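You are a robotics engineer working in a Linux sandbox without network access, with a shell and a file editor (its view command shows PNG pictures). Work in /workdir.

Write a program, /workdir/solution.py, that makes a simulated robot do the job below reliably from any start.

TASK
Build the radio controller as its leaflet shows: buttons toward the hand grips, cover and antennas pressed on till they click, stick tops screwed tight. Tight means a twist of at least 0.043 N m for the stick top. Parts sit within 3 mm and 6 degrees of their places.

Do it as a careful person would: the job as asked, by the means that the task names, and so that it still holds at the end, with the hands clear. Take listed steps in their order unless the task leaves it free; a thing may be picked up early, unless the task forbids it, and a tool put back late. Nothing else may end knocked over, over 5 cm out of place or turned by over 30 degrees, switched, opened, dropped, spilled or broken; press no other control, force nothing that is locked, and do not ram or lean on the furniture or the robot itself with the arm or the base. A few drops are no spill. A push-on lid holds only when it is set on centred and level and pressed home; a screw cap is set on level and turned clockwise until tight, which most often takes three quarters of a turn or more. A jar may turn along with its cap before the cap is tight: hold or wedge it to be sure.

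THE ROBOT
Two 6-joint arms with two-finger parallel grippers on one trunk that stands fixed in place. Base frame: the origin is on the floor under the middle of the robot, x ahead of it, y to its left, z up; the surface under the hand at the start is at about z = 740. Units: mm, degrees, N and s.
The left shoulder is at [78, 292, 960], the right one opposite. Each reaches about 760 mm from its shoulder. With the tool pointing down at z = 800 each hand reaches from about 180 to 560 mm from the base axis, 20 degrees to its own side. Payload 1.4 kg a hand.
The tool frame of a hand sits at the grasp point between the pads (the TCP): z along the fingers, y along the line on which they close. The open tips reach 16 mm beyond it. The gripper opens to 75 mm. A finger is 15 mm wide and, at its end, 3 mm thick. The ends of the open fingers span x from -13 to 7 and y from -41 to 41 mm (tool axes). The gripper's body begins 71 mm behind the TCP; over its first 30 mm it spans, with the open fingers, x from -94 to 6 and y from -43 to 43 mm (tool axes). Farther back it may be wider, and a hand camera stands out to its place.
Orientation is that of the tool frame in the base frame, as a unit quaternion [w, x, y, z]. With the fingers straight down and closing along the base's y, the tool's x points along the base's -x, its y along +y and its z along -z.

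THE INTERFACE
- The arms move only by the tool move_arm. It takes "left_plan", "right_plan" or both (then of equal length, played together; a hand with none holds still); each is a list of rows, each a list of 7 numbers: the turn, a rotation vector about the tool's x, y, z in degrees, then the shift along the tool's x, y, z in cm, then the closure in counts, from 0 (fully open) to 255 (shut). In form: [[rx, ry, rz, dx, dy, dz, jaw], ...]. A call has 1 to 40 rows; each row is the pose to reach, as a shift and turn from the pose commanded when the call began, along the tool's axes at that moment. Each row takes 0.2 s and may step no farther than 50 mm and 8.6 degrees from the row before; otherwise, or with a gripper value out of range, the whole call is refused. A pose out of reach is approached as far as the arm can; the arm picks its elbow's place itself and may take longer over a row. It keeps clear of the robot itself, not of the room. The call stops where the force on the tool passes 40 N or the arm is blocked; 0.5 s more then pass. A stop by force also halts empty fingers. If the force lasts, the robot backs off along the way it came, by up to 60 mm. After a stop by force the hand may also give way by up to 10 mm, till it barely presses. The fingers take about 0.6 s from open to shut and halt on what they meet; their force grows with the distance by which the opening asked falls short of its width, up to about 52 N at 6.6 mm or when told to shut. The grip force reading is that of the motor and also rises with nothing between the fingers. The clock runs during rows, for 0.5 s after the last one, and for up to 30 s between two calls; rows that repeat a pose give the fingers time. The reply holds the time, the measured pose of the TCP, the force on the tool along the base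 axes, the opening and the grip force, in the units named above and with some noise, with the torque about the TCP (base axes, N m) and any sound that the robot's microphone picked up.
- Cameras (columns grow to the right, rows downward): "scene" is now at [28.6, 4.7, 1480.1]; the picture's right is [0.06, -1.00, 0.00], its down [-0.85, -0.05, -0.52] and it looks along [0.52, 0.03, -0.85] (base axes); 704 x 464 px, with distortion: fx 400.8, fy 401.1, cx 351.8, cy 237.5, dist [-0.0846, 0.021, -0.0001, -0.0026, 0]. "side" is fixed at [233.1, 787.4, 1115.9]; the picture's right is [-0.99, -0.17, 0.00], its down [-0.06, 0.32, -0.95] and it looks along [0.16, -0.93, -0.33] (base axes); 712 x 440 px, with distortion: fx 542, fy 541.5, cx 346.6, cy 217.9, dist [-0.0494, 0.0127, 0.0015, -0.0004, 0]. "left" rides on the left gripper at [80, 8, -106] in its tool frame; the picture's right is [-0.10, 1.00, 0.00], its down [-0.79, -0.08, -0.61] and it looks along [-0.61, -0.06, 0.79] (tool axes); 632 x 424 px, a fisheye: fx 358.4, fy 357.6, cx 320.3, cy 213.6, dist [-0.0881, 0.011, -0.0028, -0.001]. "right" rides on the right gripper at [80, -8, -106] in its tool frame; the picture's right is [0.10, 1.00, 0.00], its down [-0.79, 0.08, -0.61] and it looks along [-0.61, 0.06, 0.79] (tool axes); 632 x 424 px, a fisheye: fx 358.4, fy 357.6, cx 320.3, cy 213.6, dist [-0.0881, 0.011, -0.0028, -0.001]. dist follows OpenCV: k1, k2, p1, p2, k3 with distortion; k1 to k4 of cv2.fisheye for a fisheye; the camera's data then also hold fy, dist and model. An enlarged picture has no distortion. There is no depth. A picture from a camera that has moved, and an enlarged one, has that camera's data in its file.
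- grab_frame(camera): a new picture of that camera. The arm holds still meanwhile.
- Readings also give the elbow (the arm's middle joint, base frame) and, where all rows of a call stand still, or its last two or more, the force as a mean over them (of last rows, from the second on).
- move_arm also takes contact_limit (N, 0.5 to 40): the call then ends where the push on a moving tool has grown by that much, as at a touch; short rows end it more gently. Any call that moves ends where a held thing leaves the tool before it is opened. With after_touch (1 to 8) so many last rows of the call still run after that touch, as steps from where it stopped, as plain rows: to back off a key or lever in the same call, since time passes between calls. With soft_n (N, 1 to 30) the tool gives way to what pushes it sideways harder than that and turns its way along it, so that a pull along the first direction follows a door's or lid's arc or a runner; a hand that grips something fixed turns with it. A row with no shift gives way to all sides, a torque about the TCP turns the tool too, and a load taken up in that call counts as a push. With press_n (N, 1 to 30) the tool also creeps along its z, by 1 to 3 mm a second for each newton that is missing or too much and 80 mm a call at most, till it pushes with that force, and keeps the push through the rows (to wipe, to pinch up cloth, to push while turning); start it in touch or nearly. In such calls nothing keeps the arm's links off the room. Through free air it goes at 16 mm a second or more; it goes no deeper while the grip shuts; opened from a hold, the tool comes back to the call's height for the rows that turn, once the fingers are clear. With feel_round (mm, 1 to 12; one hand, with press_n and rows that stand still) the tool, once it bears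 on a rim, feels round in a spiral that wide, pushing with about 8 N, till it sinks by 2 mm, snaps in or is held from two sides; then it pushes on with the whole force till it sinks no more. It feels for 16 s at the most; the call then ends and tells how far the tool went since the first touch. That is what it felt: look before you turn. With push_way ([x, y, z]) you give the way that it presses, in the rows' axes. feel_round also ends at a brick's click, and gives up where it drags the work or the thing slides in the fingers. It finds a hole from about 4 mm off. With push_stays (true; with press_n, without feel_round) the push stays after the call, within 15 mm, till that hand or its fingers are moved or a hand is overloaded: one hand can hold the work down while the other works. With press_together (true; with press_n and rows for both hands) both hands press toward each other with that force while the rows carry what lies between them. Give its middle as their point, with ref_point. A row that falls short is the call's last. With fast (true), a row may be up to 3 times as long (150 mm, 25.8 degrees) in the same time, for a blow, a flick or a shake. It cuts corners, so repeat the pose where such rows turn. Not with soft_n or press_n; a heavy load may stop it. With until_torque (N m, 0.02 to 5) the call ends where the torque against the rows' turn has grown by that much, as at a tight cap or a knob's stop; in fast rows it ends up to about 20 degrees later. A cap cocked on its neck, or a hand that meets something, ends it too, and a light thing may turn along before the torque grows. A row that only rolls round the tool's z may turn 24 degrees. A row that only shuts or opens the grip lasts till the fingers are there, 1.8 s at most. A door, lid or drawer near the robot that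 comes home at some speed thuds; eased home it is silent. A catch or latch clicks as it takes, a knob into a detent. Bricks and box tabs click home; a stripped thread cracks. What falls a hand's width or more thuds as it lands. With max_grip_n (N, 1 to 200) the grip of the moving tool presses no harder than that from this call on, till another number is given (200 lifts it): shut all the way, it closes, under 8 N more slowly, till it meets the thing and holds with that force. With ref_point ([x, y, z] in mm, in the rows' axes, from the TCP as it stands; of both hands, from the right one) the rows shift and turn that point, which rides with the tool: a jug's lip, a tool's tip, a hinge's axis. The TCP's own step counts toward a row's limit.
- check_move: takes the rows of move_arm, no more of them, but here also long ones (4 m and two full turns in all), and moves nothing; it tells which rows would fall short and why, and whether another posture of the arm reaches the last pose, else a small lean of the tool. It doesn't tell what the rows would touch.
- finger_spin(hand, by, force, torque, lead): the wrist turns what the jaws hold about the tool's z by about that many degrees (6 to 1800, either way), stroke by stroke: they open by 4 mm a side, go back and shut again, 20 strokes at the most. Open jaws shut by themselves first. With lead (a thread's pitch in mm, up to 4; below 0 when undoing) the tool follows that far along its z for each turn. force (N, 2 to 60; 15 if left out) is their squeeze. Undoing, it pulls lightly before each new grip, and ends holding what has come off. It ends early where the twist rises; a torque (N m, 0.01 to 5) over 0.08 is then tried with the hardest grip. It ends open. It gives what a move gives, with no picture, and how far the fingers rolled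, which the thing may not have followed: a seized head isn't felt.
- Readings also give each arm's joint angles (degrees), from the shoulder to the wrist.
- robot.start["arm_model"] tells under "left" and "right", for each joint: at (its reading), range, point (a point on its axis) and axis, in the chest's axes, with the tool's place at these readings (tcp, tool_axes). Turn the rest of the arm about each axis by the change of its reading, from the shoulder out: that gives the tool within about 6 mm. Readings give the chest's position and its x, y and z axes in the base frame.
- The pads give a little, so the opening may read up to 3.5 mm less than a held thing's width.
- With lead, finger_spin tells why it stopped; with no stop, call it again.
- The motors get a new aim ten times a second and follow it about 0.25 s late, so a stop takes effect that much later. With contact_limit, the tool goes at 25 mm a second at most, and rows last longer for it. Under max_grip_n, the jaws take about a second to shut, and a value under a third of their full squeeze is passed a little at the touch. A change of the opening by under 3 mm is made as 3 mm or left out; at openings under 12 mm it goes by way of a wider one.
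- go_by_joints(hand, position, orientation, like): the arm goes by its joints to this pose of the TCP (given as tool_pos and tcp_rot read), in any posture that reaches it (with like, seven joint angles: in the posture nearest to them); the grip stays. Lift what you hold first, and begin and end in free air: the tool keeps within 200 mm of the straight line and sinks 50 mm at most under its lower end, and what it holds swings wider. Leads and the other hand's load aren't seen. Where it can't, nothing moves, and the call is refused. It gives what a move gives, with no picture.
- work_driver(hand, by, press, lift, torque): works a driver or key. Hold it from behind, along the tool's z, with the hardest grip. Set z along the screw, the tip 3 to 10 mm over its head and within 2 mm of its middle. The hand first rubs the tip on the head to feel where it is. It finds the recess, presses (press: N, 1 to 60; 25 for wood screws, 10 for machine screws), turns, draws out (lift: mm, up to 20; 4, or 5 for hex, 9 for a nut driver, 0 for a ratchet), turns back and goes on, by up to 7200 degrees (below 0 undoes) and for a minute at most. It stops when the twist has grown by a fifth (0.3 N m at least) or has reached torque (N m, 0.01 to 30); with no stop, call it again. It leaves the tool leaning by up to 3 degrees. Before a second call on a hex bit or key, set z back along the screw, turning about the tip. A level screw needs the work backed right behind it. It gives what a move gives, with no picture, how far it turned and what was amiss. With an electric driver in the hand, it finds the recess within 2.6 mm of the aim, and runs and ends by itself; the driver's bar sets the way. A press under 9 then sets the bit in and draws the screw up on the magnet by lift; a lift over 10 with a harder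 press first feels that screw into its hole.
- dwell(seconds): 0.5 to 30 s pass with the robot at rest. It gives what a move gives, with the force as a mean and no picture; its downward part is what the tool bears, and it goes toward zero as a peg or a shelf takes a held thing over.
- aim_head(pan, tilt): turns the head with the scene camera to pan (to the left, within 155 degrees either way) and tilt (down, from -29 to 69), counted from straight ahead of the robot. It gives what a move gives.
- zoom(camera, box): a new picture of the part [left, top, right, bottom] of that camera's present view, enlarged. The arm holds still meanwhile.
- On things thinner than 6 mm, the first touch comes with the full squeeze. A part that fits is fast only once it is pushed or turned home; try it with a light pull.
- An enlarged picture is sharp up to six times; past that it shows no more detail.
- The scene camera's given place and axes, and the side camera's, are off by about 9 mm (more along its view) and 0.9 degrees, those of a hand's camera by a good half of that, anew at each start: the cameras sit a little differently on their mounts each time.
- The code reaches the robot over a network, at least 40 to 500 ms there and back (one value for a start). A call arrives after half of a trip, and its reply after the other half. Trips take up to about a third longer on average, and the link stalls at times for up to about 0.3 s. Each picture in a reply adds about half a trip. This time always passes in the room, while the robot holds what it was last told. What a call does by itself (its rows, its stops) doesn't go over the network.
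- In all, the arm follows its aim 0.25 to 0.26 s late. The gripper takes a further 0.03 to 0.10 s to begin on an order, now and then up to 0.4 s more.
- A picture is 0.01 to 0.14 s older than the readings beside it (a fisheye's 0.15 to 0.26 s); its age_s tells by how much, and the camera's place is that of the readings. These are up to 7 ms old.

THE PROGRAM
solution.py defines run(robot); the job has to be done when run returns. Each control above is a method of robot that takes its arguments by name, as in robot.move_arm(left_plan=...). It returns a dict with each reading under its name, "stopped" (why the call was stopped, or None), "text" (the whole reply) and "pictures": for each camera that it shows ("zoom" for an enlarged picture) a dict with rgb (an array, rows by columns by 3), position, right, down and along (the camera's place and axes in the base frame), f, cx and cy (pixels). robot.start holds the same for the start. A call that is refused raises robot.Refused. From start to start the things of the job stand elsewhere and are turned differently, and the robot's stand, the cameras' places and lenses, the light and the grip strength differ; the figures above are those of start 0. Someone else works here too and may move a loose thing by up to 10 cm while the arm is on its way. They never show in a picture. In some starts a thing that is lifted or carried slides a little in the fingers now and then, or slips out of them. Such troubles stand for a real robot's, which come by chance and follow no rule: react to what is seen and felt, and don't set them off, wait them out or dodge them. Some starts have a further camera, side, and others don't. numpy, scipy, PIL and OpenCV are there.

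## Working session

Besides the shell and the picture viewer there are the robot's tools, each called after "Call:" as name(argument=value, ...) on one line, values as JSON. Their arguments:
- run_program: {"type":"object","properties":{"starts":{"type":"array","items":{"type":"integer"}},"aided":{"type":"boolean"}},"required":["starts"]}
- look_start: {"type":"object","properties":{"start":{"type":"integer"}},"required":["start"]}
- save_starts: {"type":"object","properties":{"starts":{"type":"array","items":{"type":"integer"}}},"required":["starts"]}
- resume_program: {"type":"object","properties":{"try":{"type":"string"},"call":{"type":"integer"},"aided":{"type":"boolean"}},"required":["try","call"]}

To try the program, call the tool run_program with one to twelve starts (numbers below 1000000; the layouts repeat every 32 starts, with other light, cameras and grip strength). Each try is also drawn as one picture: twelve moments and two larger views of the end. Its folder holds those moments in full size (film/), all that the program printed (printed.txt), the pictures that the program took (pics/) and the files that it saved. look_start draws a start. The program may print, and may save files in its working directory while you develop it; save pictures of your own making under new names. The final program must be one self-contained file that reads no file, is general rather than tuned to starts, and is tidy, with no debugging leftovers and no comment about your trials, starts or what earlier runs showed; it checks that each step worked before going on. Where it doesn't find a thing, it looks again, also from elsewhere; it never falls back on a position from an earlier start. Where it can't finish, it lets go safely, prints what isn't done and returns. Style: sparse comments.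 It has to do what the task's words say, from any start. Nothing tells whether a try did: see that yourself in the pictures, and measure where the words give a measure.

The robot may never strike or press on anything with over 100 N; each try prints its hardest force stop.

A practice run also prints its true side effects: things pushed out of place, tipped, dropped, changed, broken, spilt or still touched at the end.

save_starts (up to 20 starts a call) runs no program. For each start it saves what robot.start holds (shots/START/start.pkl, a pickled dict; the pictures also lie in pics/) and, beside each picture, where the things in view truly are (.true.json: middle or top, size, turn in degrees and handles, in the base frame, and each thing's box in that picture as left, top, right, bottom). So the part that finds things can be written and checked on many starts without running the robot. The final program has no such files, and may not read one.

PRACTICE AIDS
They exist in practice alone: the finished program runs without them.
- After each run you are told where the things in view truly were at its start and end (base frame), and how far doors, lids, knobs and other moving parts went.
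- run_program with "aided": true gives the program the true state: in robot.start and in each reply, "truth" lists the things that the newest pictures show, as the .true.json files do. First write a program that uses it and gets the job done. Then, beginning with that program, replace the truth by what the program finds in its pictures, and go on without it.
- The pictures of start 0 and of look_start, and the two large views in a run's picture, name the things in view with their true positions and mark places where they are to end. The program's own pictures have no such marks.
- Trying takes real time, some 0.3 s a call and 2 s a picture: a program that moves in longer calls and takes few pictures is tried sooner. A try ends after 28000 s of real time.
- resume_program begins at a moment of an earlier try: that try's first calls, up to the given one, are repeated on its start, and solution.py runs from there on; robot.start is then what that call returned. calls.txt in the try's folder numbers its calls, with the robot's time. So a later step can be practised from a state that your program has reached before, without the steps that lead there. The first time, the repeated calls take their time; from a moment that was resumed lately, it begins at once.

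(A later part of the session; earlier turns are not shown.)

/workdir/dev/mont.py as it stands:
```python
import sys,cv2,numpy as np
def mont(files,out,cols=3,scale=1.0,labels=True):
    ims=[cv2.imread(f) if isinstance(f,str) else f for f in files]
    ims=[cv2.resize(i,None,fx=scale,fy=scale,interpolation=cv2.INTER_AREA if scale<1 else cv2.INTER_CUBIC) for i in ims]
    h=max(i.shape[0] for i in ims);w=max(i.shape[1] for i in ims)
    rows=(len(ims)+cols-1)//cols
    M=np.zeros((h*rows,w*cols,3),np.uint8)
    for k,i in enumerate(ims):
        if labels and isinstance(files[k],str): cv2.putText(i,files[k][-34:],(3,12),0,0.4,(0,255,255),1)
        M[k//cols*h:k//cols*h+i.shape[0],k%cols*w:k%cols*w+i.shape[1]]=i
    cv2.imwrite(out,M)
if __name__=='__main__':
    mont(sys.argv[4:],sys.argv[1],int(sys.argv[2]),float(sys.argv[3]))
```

View /workdir/view/m0.png

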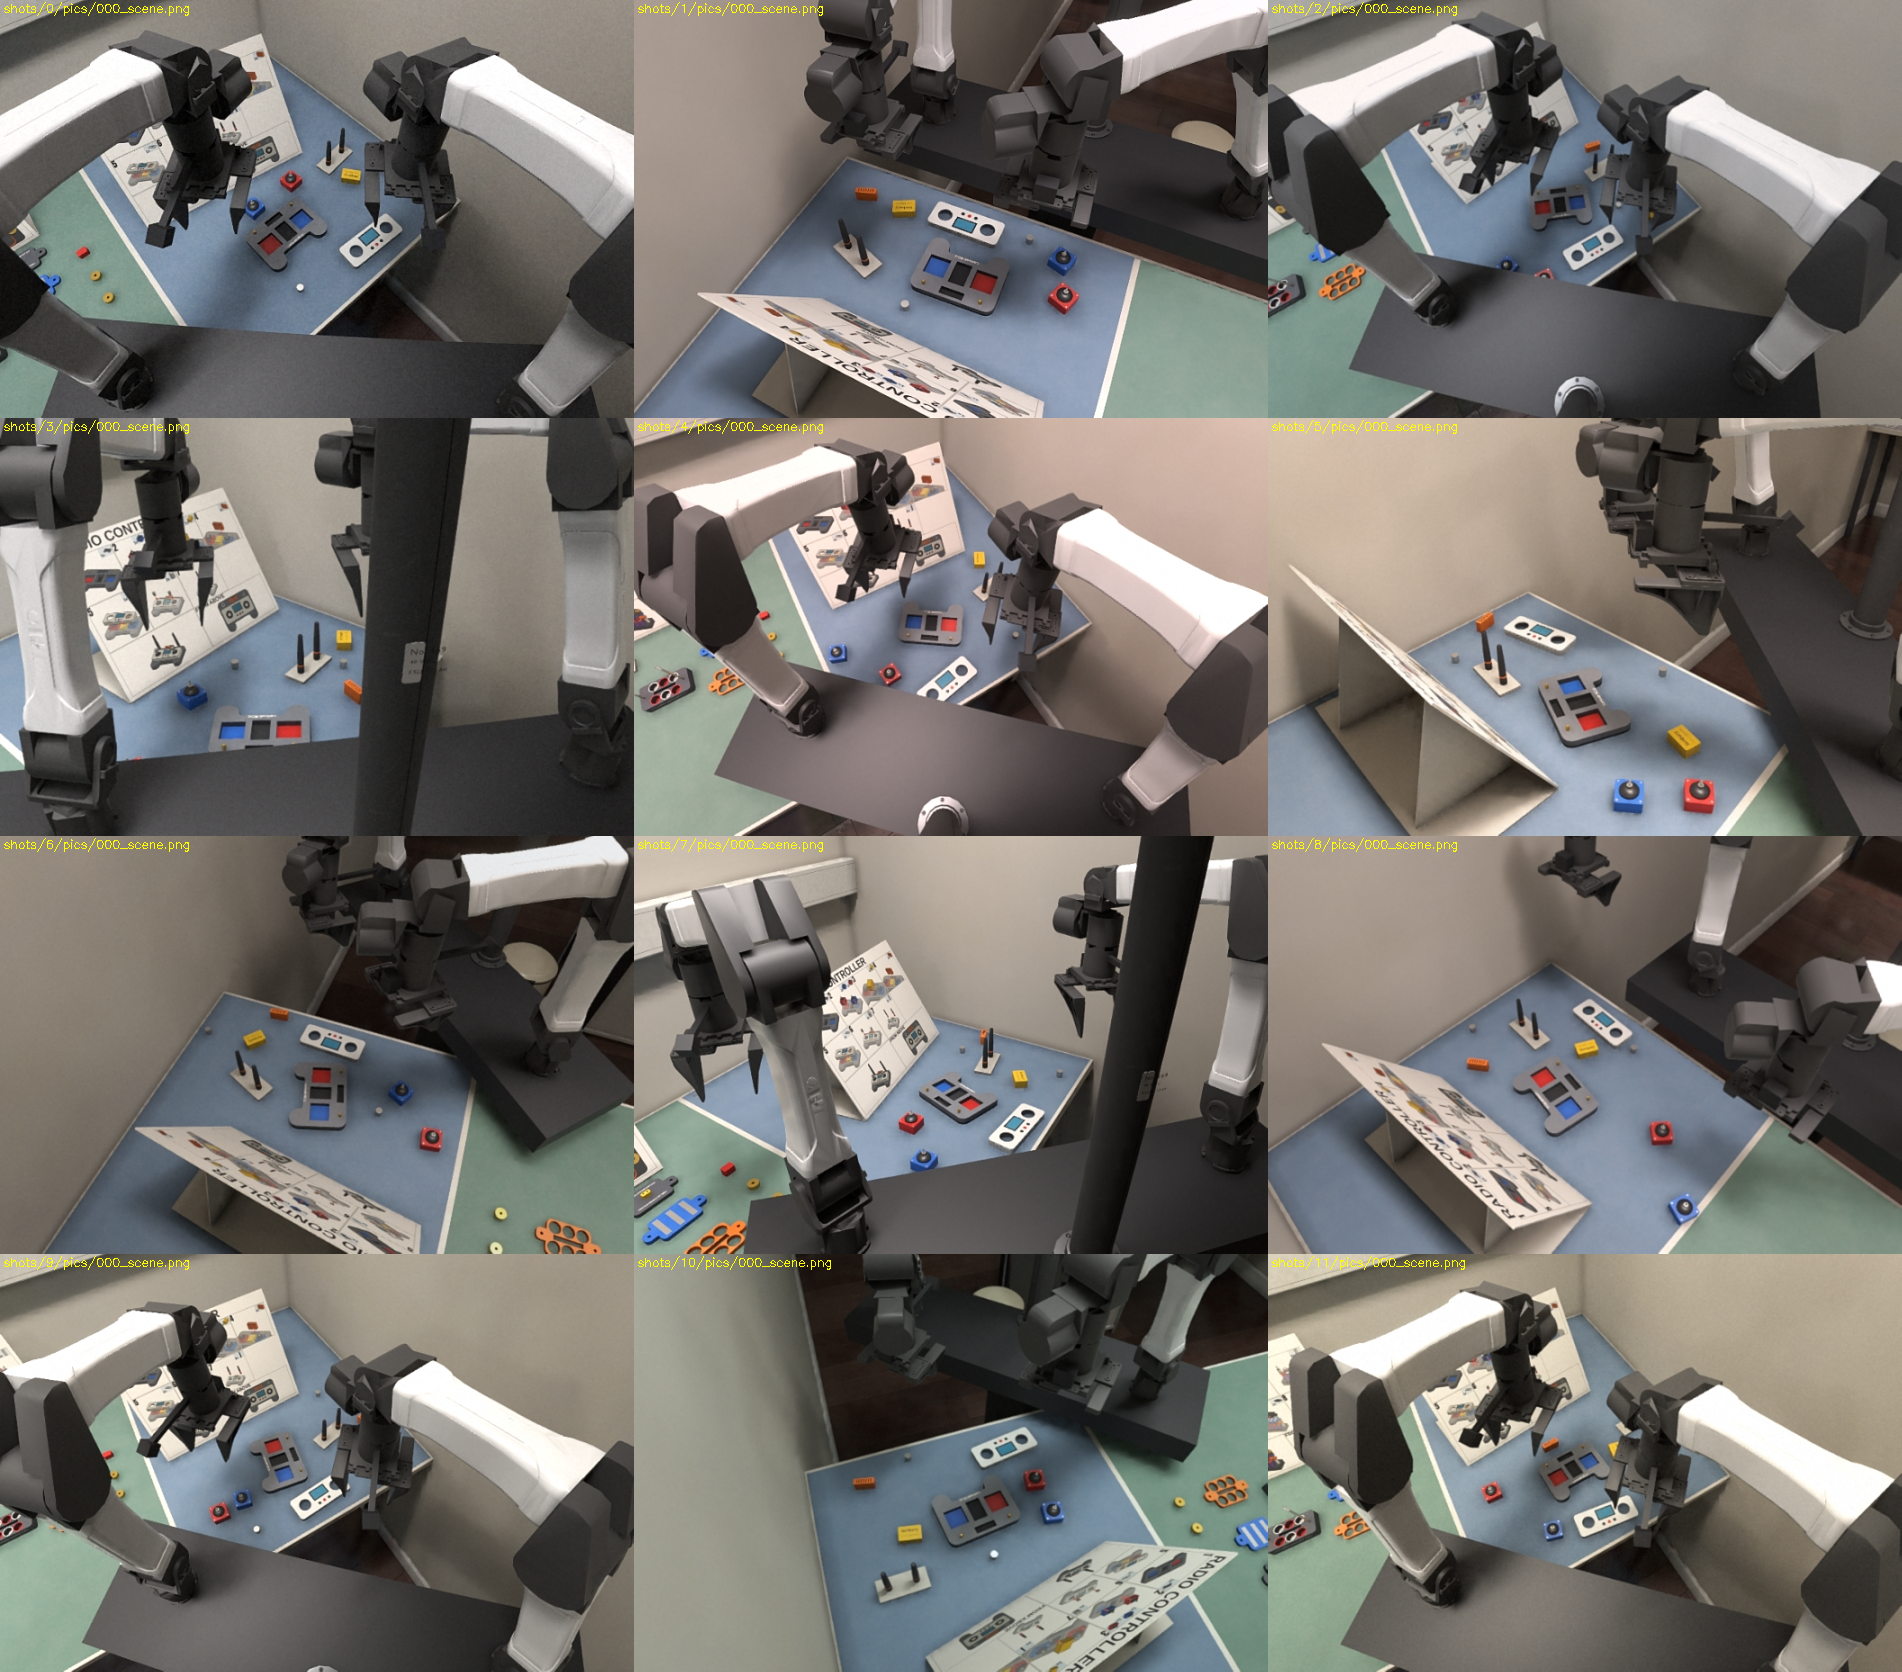

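```bash
cd /workdir; python3 dev/mont.py view/m0.png 4 0.68 $(for i in $(seq 12 31); do echo shots/$i/pics/000_scene.png; done)
python3 - <<'E'
import json,glob,pickle
import numpy as np
ab={'controller shell':'SH','red stick gimbal':'R','blue stick gimbal':'B','yellow controller battery':'Y','orange radio module':'O','stick top':'t','white face cover':'C','antenna peg strip':'P','radio controller leaflet':'L'}
for s in range(32):
    T={}
    for f in glob.glob(f'/workdir/shots/{s}/pics/*.true.json'):
        for t in json.load(open(f))['things']:
            T[(t['name'],tuple(t['centre']))]=t
    st=pickle.load(open(f'/workdir/shots/{s}/start.pkl','rb'))
    o=''
    for n,a in ab.items():
        for k,t in T.items():
            if k[0]==n: o+=f" {a}({t['centre'][0]:.0f},{t['centre'][1]:.0f}"+(f",{t['yaw']:.0f})" if a in('SH','C','L') else ')')
    print(s,o)
    p=st['pictures']
    print('    scene',p['scene']['position'],p['scene']['rgb'].shape[:2],p['scene']['f'],'side',p['side']['position'],'hand',p['left']['rgb'].shape[:2],p['left']['f'],p['left'].get('model'),p['right']['f'], set(t['foot_top_z'][0] for t in T.values()))
E
```

```text
0  SH(408,98,-43) R(551,103) B(468,183) Y(575,-44) O(612,-120) t(521,-103) t(280,57) C(401,-92,-47) P(635,-2) L(599,308,-52)
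    scene [  28.6    4.7 1480.1] (464, 704) 400.8 side [ 233.1  787.4 1115.9] hand (424, 632) 358.4 fisheye 358.4 {740.0, 748.0}
1  SH(335,-127,-87) R(306,60) B(231,36) Y(241,-296) O(241,-385) t(434,-189) t(207,-36) C(223,-165,-90) P(377,-325) L(584,-126,-91)
    scene [ 744.3   58.1 1471.9] (464, 704) 508.9 side [ -23.1  196.7 1975.9] hand (424, 632) 358.4 fisheye 358.4 {740.0, 748.0}
2  SH(382,137,-70) R(183,129) B(196,226) Y(415,-112) O(593,86) t(414,-15) t(489,-62) C(286,30,-48) P(527,45) L(571,346,-35)
    scene [  20.1   12.9 1473.4] (464, 704) 338.1 side [ 159.2  813.7 1170.3] hand (424, 632) 358.4 fisheye 358.4 {740.0, 748.0}
3  SH(312,99,83) R(243,298) B(419,216) Y(561,-88) O(386,-73) t(481,-71) t(510,138) C(470,-184,-52) P(488,-5) L(641,248,-44)
    scene [-343.7   96.2 1333.5] (464, 704) 581.8 side [ 119.3  766.9 1082. ] hand (424, 632) 358.4 fisheye 358.4 {740.0, 748.0}
4  SH(382,143,99) R(220,202) B(240,348) Y(617,62) O(494,-56) t(478,-98) t(398,-77) C(234,63,-35) P(535,12) L(573,330,-47)
    scene [  19.9   14.9 1473.7] (464, 704) 345.5 side [  27.8  800.8 1224.7] hand (424, 632) 358.4 fisheye 358.4 {740.0, 748.0}
5  SH(450,53,-71) R(296,251) B(394,245) Y(297,148) O(645,-201) t(689,-86) t(299,-27) C(530,-157,145) P(605,-31) L(702,129,-48)
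    scene [ 477.5  647.5 1312.1] (464, 704) 547.6 side [ 215.6 -183.5 1721.1] hand (424, 632) 358.4 fisheye 358.4 {740.0, 748.0}
6  SH(465,121,63) R(304,313) B(304,193) Y(543,-79) O(462,-128) t(369,212) t(638,-156) C(378,4,-47) P(589,24) L(614,338,-53)
    scene [ 648.5  552.5 1528.8] (464, 704) 463.3 side [ 113.6 -324.  2037.7] hand (424, 632) 358.4 fisheye 358.4 {740.0, 748.0}
7  SH(487,36,28) R(414,156) B(292,152) Y(512,-125) O(732,-102) t(686,-28) t(512,-230) C(348,-58,-49)
    scene [-364.1  249.5 1394. ] (464, 704) 526.9 side [-123.1  745.9 1057.9] hand (424, 632) 358.4 fisheye 358.4 {740.0, 748.0}
8  SH(433,-385,81) R(350,-172) B(439,-50) Y(304,-419) O(499,-554) t(229,-346) t(443,-649) C(221,-449,86) P(357,-550)
    scene [ 750.4   -2.2 1539. ] (464, 704) 494.1 side [ -93.6  298.5 1088.4] hand (424, 632) 358.4 fisheye 358.4 {740.0, 748.0}
9  SH(419,230,-145) R(245,323) B(292,281) Y(515,-11) O(594,28) t(671,181) t(227,223) C(348,98,-41) P(537,112) L(571,450,-42)
    scene [  24.    16.2 1477.3] (464, 704) 354.2 side [ 239.8  897.6 1159.8] hand (424, 632) 358.4 fisheye 358.4 {740.0, 748.0}
10  SH(444,68,-39) R(324,154) B(381,215) Y(556,-25) O(498,-170) t(520,143) t(393,-123) C(271,61,-37) P(649,12) L(618,305,-32)
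    scene [ 842.2  213.8 1551.4] (464, 704) 464.4 side [-2086.9  -154.   1839.2] hand (424, 632) 358.4 fisheye 358.4 {740.0, 748.0}
11  SH(427,155,-43) R(311,334) B(258,157) Y(512,64) O(483,238) t(593,-28) t(403,-61) C(327,47,-52) P(627,38) L(595,387,-35)
    scene [  25.1   19.8 1479.1] (464, 704) 369.2 side [ 213.1  828.9 1113.4] hand (424, 632) 358.4 fisheye 358.4 {740.0, 748.0}
12  SH(491,46,-24) R(374,340) B(393,230) Y(703,0) O(558,-212) t(318,16) t(407,-49) C(594,-141,141) P(665,-46) L(680,254,-37)
    scene [ 549.2  664.9 1359.4] (464, 704) 469.9 side [ 235.  -361.4 1711.6] hand (424, 632) 358.4 fisheye 358.4 {740.0, 748.0}
13  SH(364,-300,-91) R(266,-166) B(372,-96) Y(288,-65) O(214,-446) t(208,-540) t(303,-612) C(215,-313,107) P(287,-517) L(596,-399,-84)
    scene [   6.8  -45.5 1474.9] (464, 704) 406.7 side [ 619.6  343.2 1162.6] hand (424, 632) 358.4 fisheye 358.4 {740.0, 748.0}
14  SH(491,23,-47) R(290,138) B(371,127) Y(339,74) O(663,-149) t(437,-141) t(483,-137) C(353,-51,-34) P(607,-79) L(596,258,-60)
    scene [  26.2    6.4 1477.9] (464, 704) 363.5 side [ 174.3  721.3 1167.7] hand (424, 632) 358.4 fisheye 358.4 {740.0, 748.0}
15  SH(391,100,-38) R(363,323) B(293,224) Y(443,-144) O(636,69) t(538,45) t(562,-130) C(308,-24,-49) P(502,-53) L(606,315,-45)
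    scene [ 780.7  276.3 1565.9] (464, 704) 556.8 side [-330.3  120.5 1230.9] hand (424, 632) 358.4 fisheye 358.4 {740.0, 748.0}
16  SH(399,141,-156) R(292,476) B(232,301) Y(535,82) O(419,-122) t(248,235) t(488,-164) C(287,37,-52) P(477,-10) L(570,307,-49)
    scene [ 778.7  277.5 1616.2] (464, 704) 559.9 side [-454.1  367.1 1236.1] hand (424, 632) 358.4 fisheye 358.4 {740.0, 748.0}
17  SH(432,164,120) R(407,335) B(209,270) Y(479,-139) O(574,117) t(247,158) t(268,108) C(362,5,143) P(527,16) L(608,382,-55)
    scene [ 761.9  392.7 1580.5] (464, 704) 500.6 side [-157.1  669.2 1212.2] hand (424, 632) 358.4 fisheye 358.4 {740.0, 748.0}
18  SH(477,91,170) R(407,344) B(353,194) Y(374,-91) O(661,-57) t(564,-62) t(540,-236) C(246,41,141) P(538,-134) L(677,235,-36)
    scene [ 547.4  591.1 1500.7] (464, 704) 437.9 side [-381.1  233.5 1135. ] hand (424, 632) 358.4 fisheye 358.4 {740.0, 748.0}
19  SH(428,177,15) R(230,282) B(394,339) Y(457,-102) O(496,-42) t(553,-178) t(682,30) C(319,47,122) P(555,17) L(682,291,-48)
    scene [ 797.3  408.4 1510.6] (464, 704) 530.8 side [ 379.3 -188.3 1663. ] hand (424, 632) 358.4 fisheye 358.4 {740.0, 748.0}
20  SH(434,64,131) R(229,58) B(301,173) Y(500,-148) O(592,52) t(565,-209) t(721,-22) C(320,-22,-47) P(531,-62) L(595,283,-51)
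    scene [-111.7  215.5 1464.8] (464, 704) 524.5 side [ 239.8 -252.1 1657.6] hand (424, 632) 358.4 fisheye 358.4 {740.0, 748.0}
21  SH(398,147,-54) R(199,166) B(233,335) Y(480,-35) O(428,-130) t(595,-40) t(526,-161) C(334,-42,116) P(509,35) L(641,266,-57)
    scene [ 431.3  729.7 1348. ] (464, 704) 530.7 side [ 237.3  -18.8 1714.8] hand (424, 632) 358.4 fisheye 358.4 {740.0, 748.0}
22  SH(400,154,-41) R(239,221) B(542,81) Y(521,-86) O(623,-36) t(469,-26) t(635,10) C(282,69,113) P(520,8) L(621,258,-38)
    scene [ 417.5  628.4 1432.3] (464, 704) 564.0 side [-302.3   79.7 1159.3] hand (424, 632) 358.4 fisheye 358.4 {740.0, 748.0}
23  SH(425,-209,-74) R(393,-67) B(331,6) Y(427,-501) O(257,-319) t(324,-443) t(271,-378) C(278,-196,-101) P(389,-394) L(691,-247,-104)
    scene [ 679.5  373.8 1344.6] (464, 704) 542.6 side [  96.4  540.6 1084.2] hand (424, 632) 358.4 fisheye 358.4 {740.0, 748.0}
24  SH(463,107,-45) R(362,225) B(289,301) Y(480,245) O(602,-107) t(455,-130) t(351,63) C(463,-51,-43) P(648,59) L(693,294,-50)
    scene [ 939.2  287.3 1443.4] (464, 704) 493.6 side [ 474.5 -192.2 1658.9] hand (424, 632) 358.4 fisheye 358.4 {740.0, 748.0}
25  SH(400,120,179) R(280,205) B(260,318) Y(483,-186) O(431,-79) t(497,15) t(479,-102) C(301,-17,-40) P(591,60) L(638,244,-41)
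    scene [ 633.7  462.1 1547.6] (464, 704) 549.5 side [-427.1  161.7 1145.3] hand (424, 632) 358.4 fisheye 358.4 {740.0, 748.0}
26  SH(434,168,-44) R(225,276) B(675,43) Y(510,-92) O(467,-56) t(274,130) t(552,-155) C(391,51,-51) P(601,6) L(591,343,-49)
    scene [-209.8  172.9 1485.8] (464, 704) 557.1 side [-2160.9   464.1  1656.8] hand (424, 632) 358.4 fisheye 358.4 {740.0, 748.0}
27  SH(520,20,-92) R(416,144) B(355,223) Y(544,-171) O(304,16) t(634,-110) t(545,-241) C(416,-100,-45) L(630,238,-48)
    scene [ 907.7  213.1 1504.5] (464, 704) 504.1 side [-337.7  111.7 1200.8] hand (424, 632) 358.4 fisheye 358.4 {740.0, 748.0}
28  SH(348,-142,-94) R(435,82) B(305,0) Y(182,-448) O(467,-274) t(204,-401) t(263,-252) C(215,-115,-102) P(259,-351) L(639,-92,-78)
    scene [ 601.4  432.2 1319. ] (464, 704) 543.3 side [ 136.3  -71.8 1691.2] hand (424, 632) 358.4 fisheye 358.4 {740.0, 748.0}
29  SH(488,35,-22) R(437,216) B(384,272) Y(482,-138) O(571,-154) t(645,-186) t(522,-264) C(354,-41,146) L(663,216,-44)
    scene [ 822.8  229.5 1555.3] (464, 704) 492.4 side [-1078.8    86.7  1457. ] hand (424, 632) 358.4 fisheye 358.4 {740.0, 748.0}
30  SH(440,34,-45) R(304,246) B(501,177) Y(522,-131) O(485,-252) t(691,-23) t(311,109) C(390,-64,-45) P(609,11) L(683,241,-38)
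    scene [ 841.6  144.2 1629.4] (464, 704) 483.1 side [-793.   124.6 1232.9] hand (424, 632) 358.4 fisheye 358.4 {740.0, 748.0}
31  SH(471,-177,98) R(300,-49) B(447,36) Y(295,-336) O(235,-236) t(238,-57) t(427,-455) C(324,-209,91) P(430,-349) L(688,-89,-94)
    scene [ 522.4  492.  1394.3] (464, 704) 517.3 side [-192.6 1279.7 1361.1] hand (424, 632) 358.4 fisheye 358.4 {740.0, 748.0}
```

View /workdir/view/m0.png

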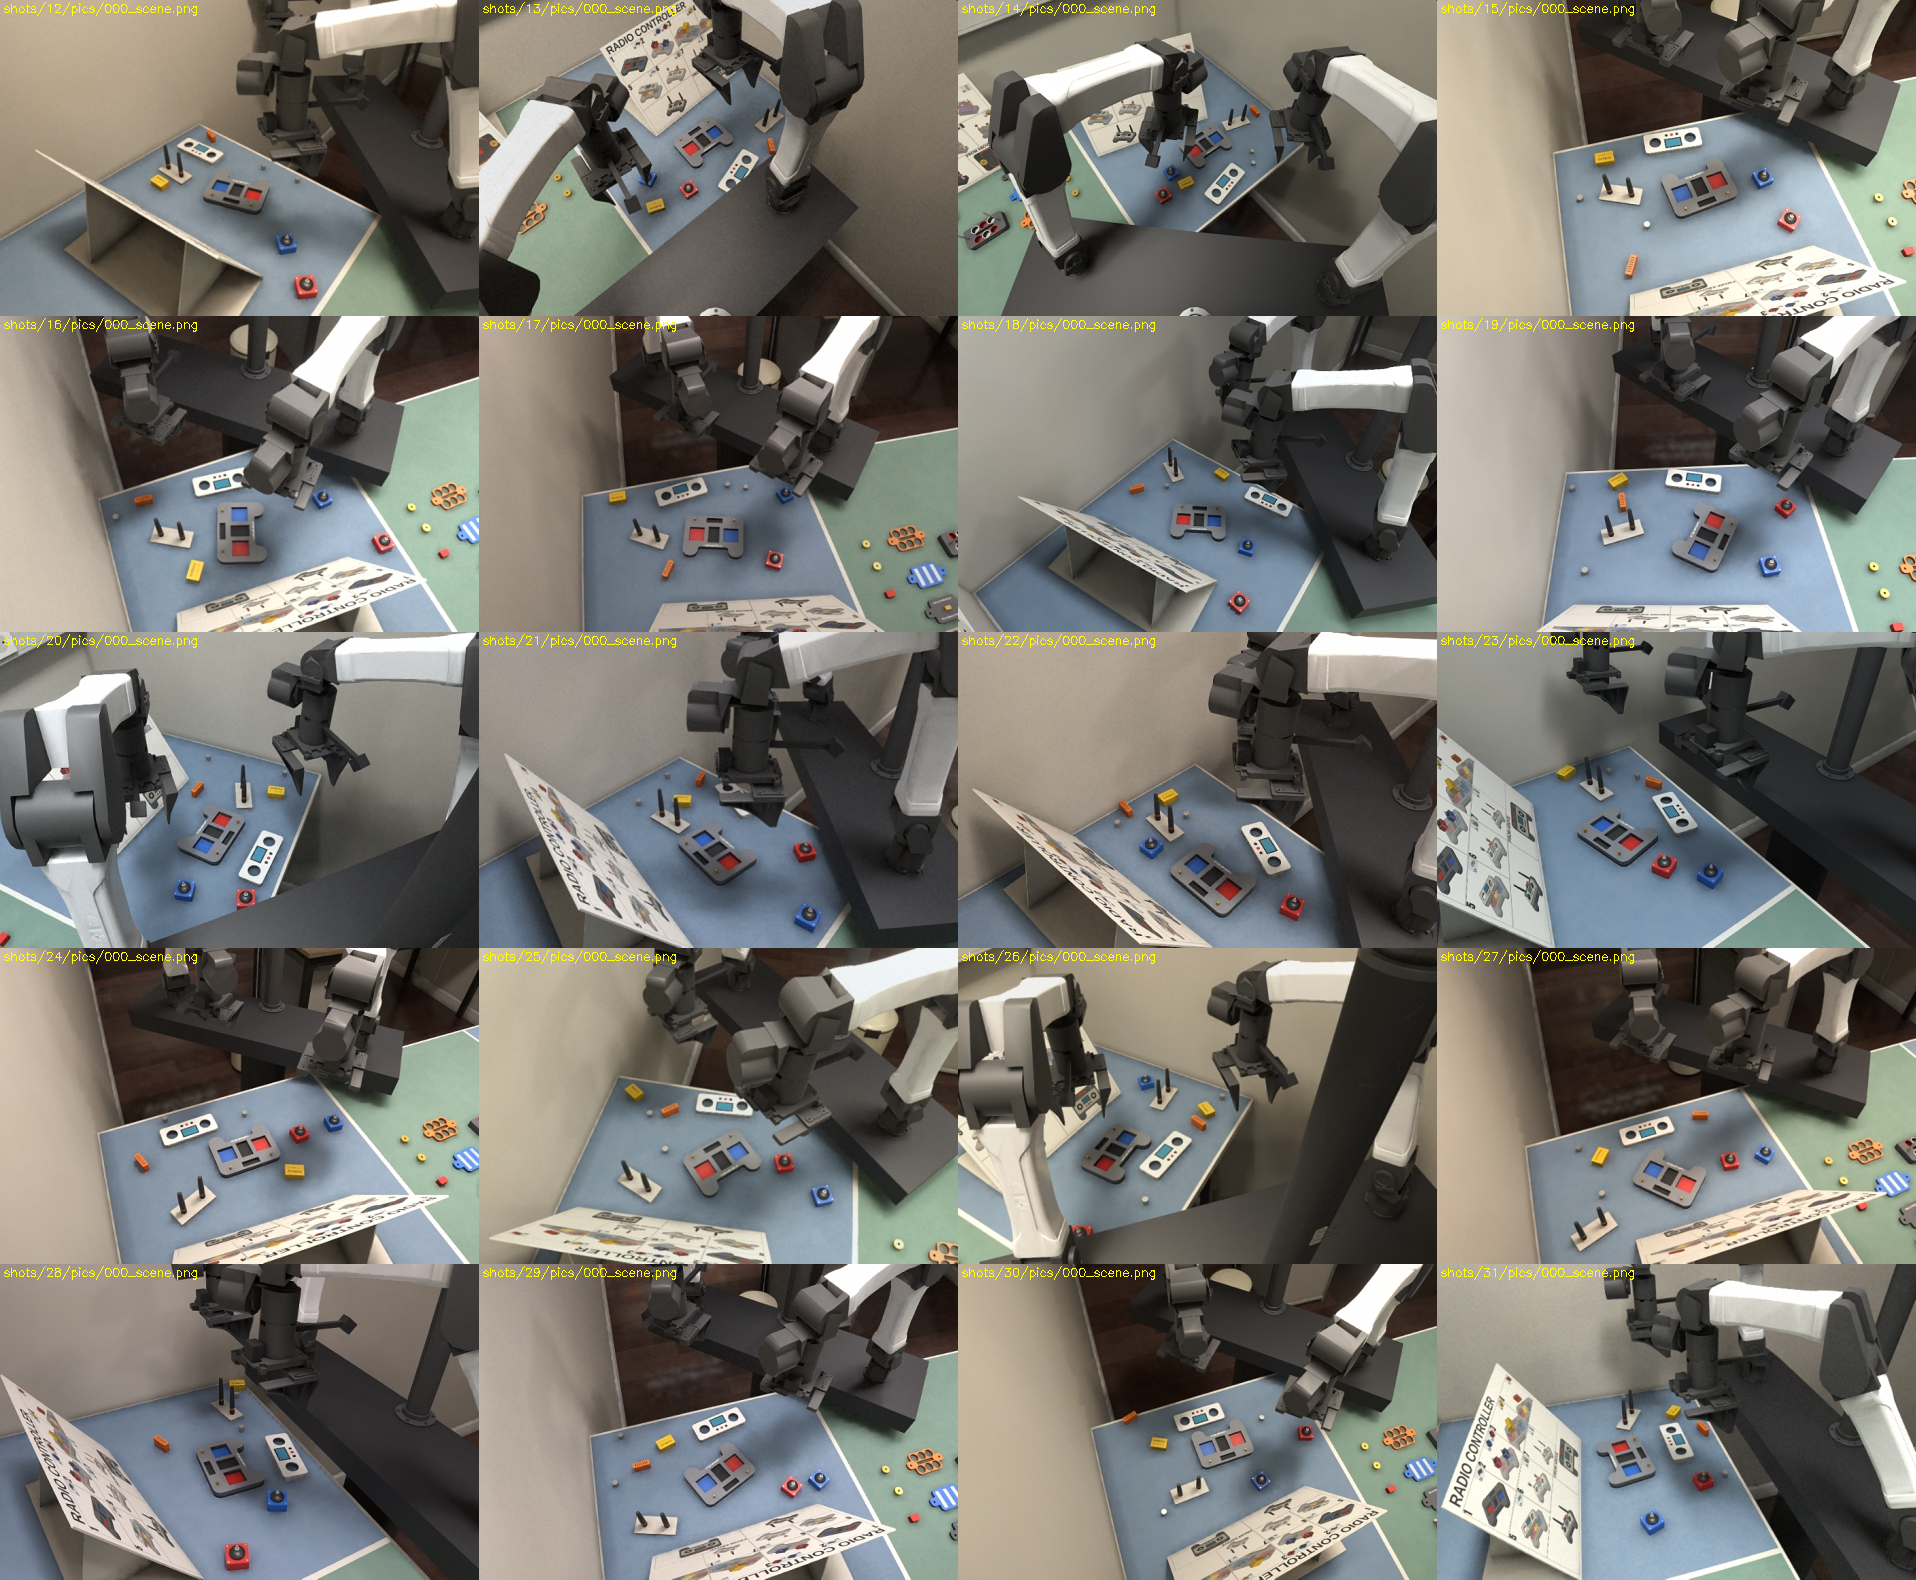

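```bash
cd /workdir; cat > solution.py <<'E'
import numpy as np, cv2, pickle
from scipy.spatial.transform import Rotation as Rot
def proj(p,X):
    R=np.array([p['right'],p['down'],p['along']]); c=R@(np.array(X)-p['position'])
    uv,_=cv2.projectPoints(c[None],np.zeros(3),np.zeros(3),np.array([[p['f'],0,p['cx']],[0,p['fy'],p['cy']],[0,0,1]]),np.array(p['dist']))
    return uv.ravel()
def run(robot):
    s=robot.start
    print([k for k in dir(robot) if not k.startswith('_')])
    print(s['truth'])
    r=robot.move_arm(left_plan=[[0,0,0,0.8*i,3.0*i,0,0] for i in range(1,11)],right_plan=[[0,0,0,0.5*i,-2.0*i,0,0] for i in range(1,11)])
    print(r['text']); print(r.keys(), r['pictures'].keys())
    for box in ([105,30,345,260],[105,100,235,200],[190,30,320,130],[140,160,270,260],[215,100,345,200],[160,70,290,170]):
        z=robot.zoom(camera='scene',box=box)
    print(z['text'],{k:(v if k!='rgb' else v.shape) for k,v in z['pictures']['zoom'].items()})
    for box in ([265,215,370,305],[370,225,455,305],[335,130,445,220]):
        z=robot.zoom(camera='scene',box=box)
    for box in ([240,255,380,345],[160,200,290,310],[290,210,410,305],[190,255,290,345]):
        z=robot.zoom(camera='side',box=box)
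E
```

```text
(no output)
```

Call:
run_program(starts=[0], aided=true)

```text
start 0: the program ran to its end; ended at 9 s after 14 calls; force stops 0; side effects: none; picture: runs/003_start0/film.png
truly, at the start (base frame, mm): controller shell middle [408.0, 98.0, 752.0], turned -43.0 degrees; red stick gimbal middle [551.0, 103.0, 762.0], turned -38.0 degrees; blue stick gimbal middle [468.0, 183.0, 762.0], turned -127.0 degrees; yellow controller battery middle [575.0, -44.0, 750.0], turned -7.0 degrees; orange radio module middle [612.0, -120.0, 753.0], turned 82.0 degrees; stick top middle [521.0, -103.0, 749.0], turned 122.0 degrees; stick top middle [280.0, 57.0, 749.0], turned -152.0 degrees; white face cover middle [401.0, -92.0, 747.0], turned -47.0 degrees; black rod antenna middle [613.0, 14.0, 790.0], turned -36.0 degrees; black rod antenna middle [657.0, -18.0, 790.0], turned -36.0 degrees; radio controller leaflet middle [599.0, 308.0, 873.0], turned -52.0 degrees; brass thumb nut middle [232.0, 458.0, 746.0], turned -45.0 degrees; brass thumb nut middle [278.0, 504.0, 746.0], turned -45.0 degrees; antenna peg strip middle [635.0, -2.0, 748.0], turned -36.0 degrees
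truly, at the end (base frame, mm): controller shell middle [408.0, 98.0, 752.0], turned -43.0 degrees; red stick gimbal middle [551.0, 103.0, 762.0], turned -38.0 degrees; blue stick gimbal middle [468.0, 183.0, 762.0], turned -127.0 degrees; yellow controller battery middle [575.0, -44.0, 750.0], turned -7.0 degrees; orange radio module middle [612.0, -120.0, 753.0], turned 82.0 degrees; stick top middle [521.0, -103.0, 749.0], turned 122.0 degrees; stick top middle [280.0, 57.0, 749.0], turned -152.0 degrees; white face cover middle [401.0, -92.0, 747.0], turned -47.0 degrees; black rod antenna middle [613.0, 14.0, 790.0], turned -36.0 degrees; black rod antenna middle [657.0, -18.0, 790.0], turned -36.0 degrees; brass thumb nut middle [232.0, 458.0, 746.0], turned -45.0 degrees; brass thumb nut middle [278.0, 504.0, 746.0], turned -45.0 degrees; orange cell grid middle [151.0, 554.0, 744.0], turned -45.0 degrees; red dust cap middle [331.0, 557.0, 747.0], turned -45.0 degrees; blue contact board middle [228.0, 631.0, 744.0], turned -45.0 degrees; grey pack lid middle [292.0, 695.0, 748.0], turned -45.0 degrees
', 'centre': [613.0, 14.0, 790.0], 'size': [14.0, 14.0, 84.0], 'yaw': -36.0, 'tilt': 0, 'foot_top_z': [748.0, 832.0]}, {'name': 'black rod antenna', 'centre': [657.0, -18.0, 790.0], 'size': [14.0, 14.0, 84.0], 'yaw': -36.0, 'tilt': 0, 'foot_top_z': [748.0, 832.0]}, {'name': 'radio controller leaflet', 'centre': [599.0, 308.0, 873.0], 'size': [420.0, 193.0, 265.0], 'yaw': -52.0, 'tilt': 0, 'foot_top_z': [740.0, 1005.0]}, {'name': 'brass thumb nut', 'centre': [232.0, 458.0, 746.0], 'size': [22.0, 22.0, 12.0], 'yaw': -45.0, 'tilt': 0, 'foot_top_z': [740.0, 752.0]}, {'name': 'brass thumb nut', 'centre': [278.0, 504.0, 746.0], 'size': [22.0, 22.0, 12.0], 'yaw': -45.0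, 'tilt': 0, 'foot_top_z': [740.0, 752.0]}, {'name': 'antenna peg strip', 'centre': [635.0, -2.0, 748.0], 'size': [100.0, 44.0, 17.0], 'yaw': -36.0, 'tilt': 0, 'foot_top_z': [740.0, 757.0]}]
t: 2.7
left_tool_pos: [199.7, 477.8, 999.3]
left_tcp_rot: [-0.003, -0.001, 1.0, 0.0]
left_force: [-1.4, -1.9, -2.8]
left_moment: [0.01, 0.01, 0.02]
left_finger_gap: 75.0
left_grip_force: 0.0
left_joint angles: [-43.9, -3.3, 0.0, 103.5, 80.1, 90.3, -43.8]
left_elbow: [63.9, 303.0, 1224.0]
right_tool_pos: [266.0, -312.6, 991.2]
right_tcp_rot: [-0.001, -0.002, 1.0, -0.003]
right_force: [0.4, 0.8, -0.2]
right_moment: [-0.06, 0.0, -0.02]
right_finger_gap: 75.0
right_grip_force: 0.1
right_joint angles: [-2.6, -4.7, 0.0, 106.5, 78.2, 90.4, -2.8]
right_elbow: [57.8, -300.0, 1223.0]
left joints allow a turn about the tool's z of: [70.0, -170.0]
right joints allow a turn about the tool's z of: [130.0, -120.0]
chest position: [-0.1, 0.1, 959.9]
chest axes: [[1.0, 0.0, 0.0], [0.0, 1.0, 0.0], [0.0, 0.0, 1.0]]
head pan, tilt: [3.6, 58.7]
dict_keys(['stopped', 'text', 't', 'left_tool_pos', 'left_tcp_rot', 'left_force', 'left_moment', 'left_finger_gap', 'left_grip_force', 'left_joint angles', 'left_elbow', 'right_tool_pos', 'right_tcp_rot', 'right_force', 'right_moment', 'right_finger_gap', 'right_grip_force', 'right_joint angles', 'right_elbow', "left joints allow a turn about the tool's z of", "right joints allow a turn about the tool's z of", 'chest position', 'chest axes', 'head pan, tilt', 'truth', 'pictures']) dict_keys([])
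4.40 times; it has an f, cx and cy of its own {'position': array([  28.6,    4.7, 1480.1]), 'right': array([ 0.0631, -0.998 ,  0.    ]), 'down': array([-0.8529, -0.0539, -0.5193]), 'along': array([ 0.5183,  0.0328, -0.8546]), 'f': 1763.5, 'cx': 922.0, 'cy': 758.6, 'age_s': 0.018, 'rgb': (461, 704, 3)}
```

```bash
cd /workdir; ls -R runs/003_start0; cat runs/003_start0/calls.txt; head -c 600 runs/003_start0/printed.txt; python3 dev/mont.py view/m0.png 3 1 $(ls runs/003_start0/pics/*zoom*.png | head -6);python3 dev/mont.py view/m1.png 3 0.9 $(ls runs/003_start0/pics/*zoom*.png | tail -7)
```

```text
runs/003_start0:
calls.txt
film
film.png
pics
printed.txt
solution.py

runs/003_start0/film:
00_0s.png
01_0s.png
02_0s.png
03_5s.png
04_5s.png
05_5s.png
06_5s.png
07_5s.png
08_5s.png
09_9s.png
10_9s.png
11_9s.png

runs/003_start0/pics:
000_left.json
000_left.png
000_right.json
000_right.png
000_scene.json
000_scene.png
000_side.json
000_side.png
002_zoom.json
002_zoom.png
003_zoom.json
003_zoom.png
004_zoom.json
004_zoom.png
005_zoom.json
005_zoom.png
006_zoom.json
006_zoom.png
007_zoom.json
007_zoom.png
009_zoom.json
009_zoom.png
010_zoom.json
010_zoom.png
011_zoom.json
011_zoom.png
012_zoom.json
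012_zoom.png
013_zoom.json
013_zoom.png
014_zoom.json
014_zoom.png
015_zoom.json
015_zoom.png
1 2.7 s move_arm
2 3.0 s zoom
3 3.5 s zoom
4 4.0 s zoom
5 4.5 s zoom
6 5.0 s zoom
7 5.5 s zoom
8 6.0 s zoom
9 6.4 s zoom
10 6.9 s zoom
11 7.4 s zoom
12 7.9 s zoom
13 8.4 s zoom
14 8.9 s zoom
['Refused', 'start']
[{'name': 'controller shell', 'centre': [408.0, 98.0, 752.0], 'size': [160.0, 118.0, 25.0], 'yaw': -43.0, 'tilt': 0, 'foot_top_z': [740.0, 765.0]}, {'name': 'red stick gimbal', 'centre': [551.0, 103.0, 762.0], 'size': [40.0, 40.0, 45.0], 'yaw': -38.0, 'tilt': 0, 'foot_top_z': [740.0, 785.0]}, {'name': 'blue stick gimbal', 'centre': [468.0, 183.0, 762.0], 'size': [40.0, 40.0, 45.0], 'yaw': -127.0, 'tilt': 0, 'foot_top_z': [740.0, 785.0]}, {'name': 'yellow controller battery', 'centre': [575.0, -44.0, 750.0], 'size': [30.0, 46.0, 21.0], 'yaw': -7.0, 'tilt': 0, 'foot_top_z': 
```

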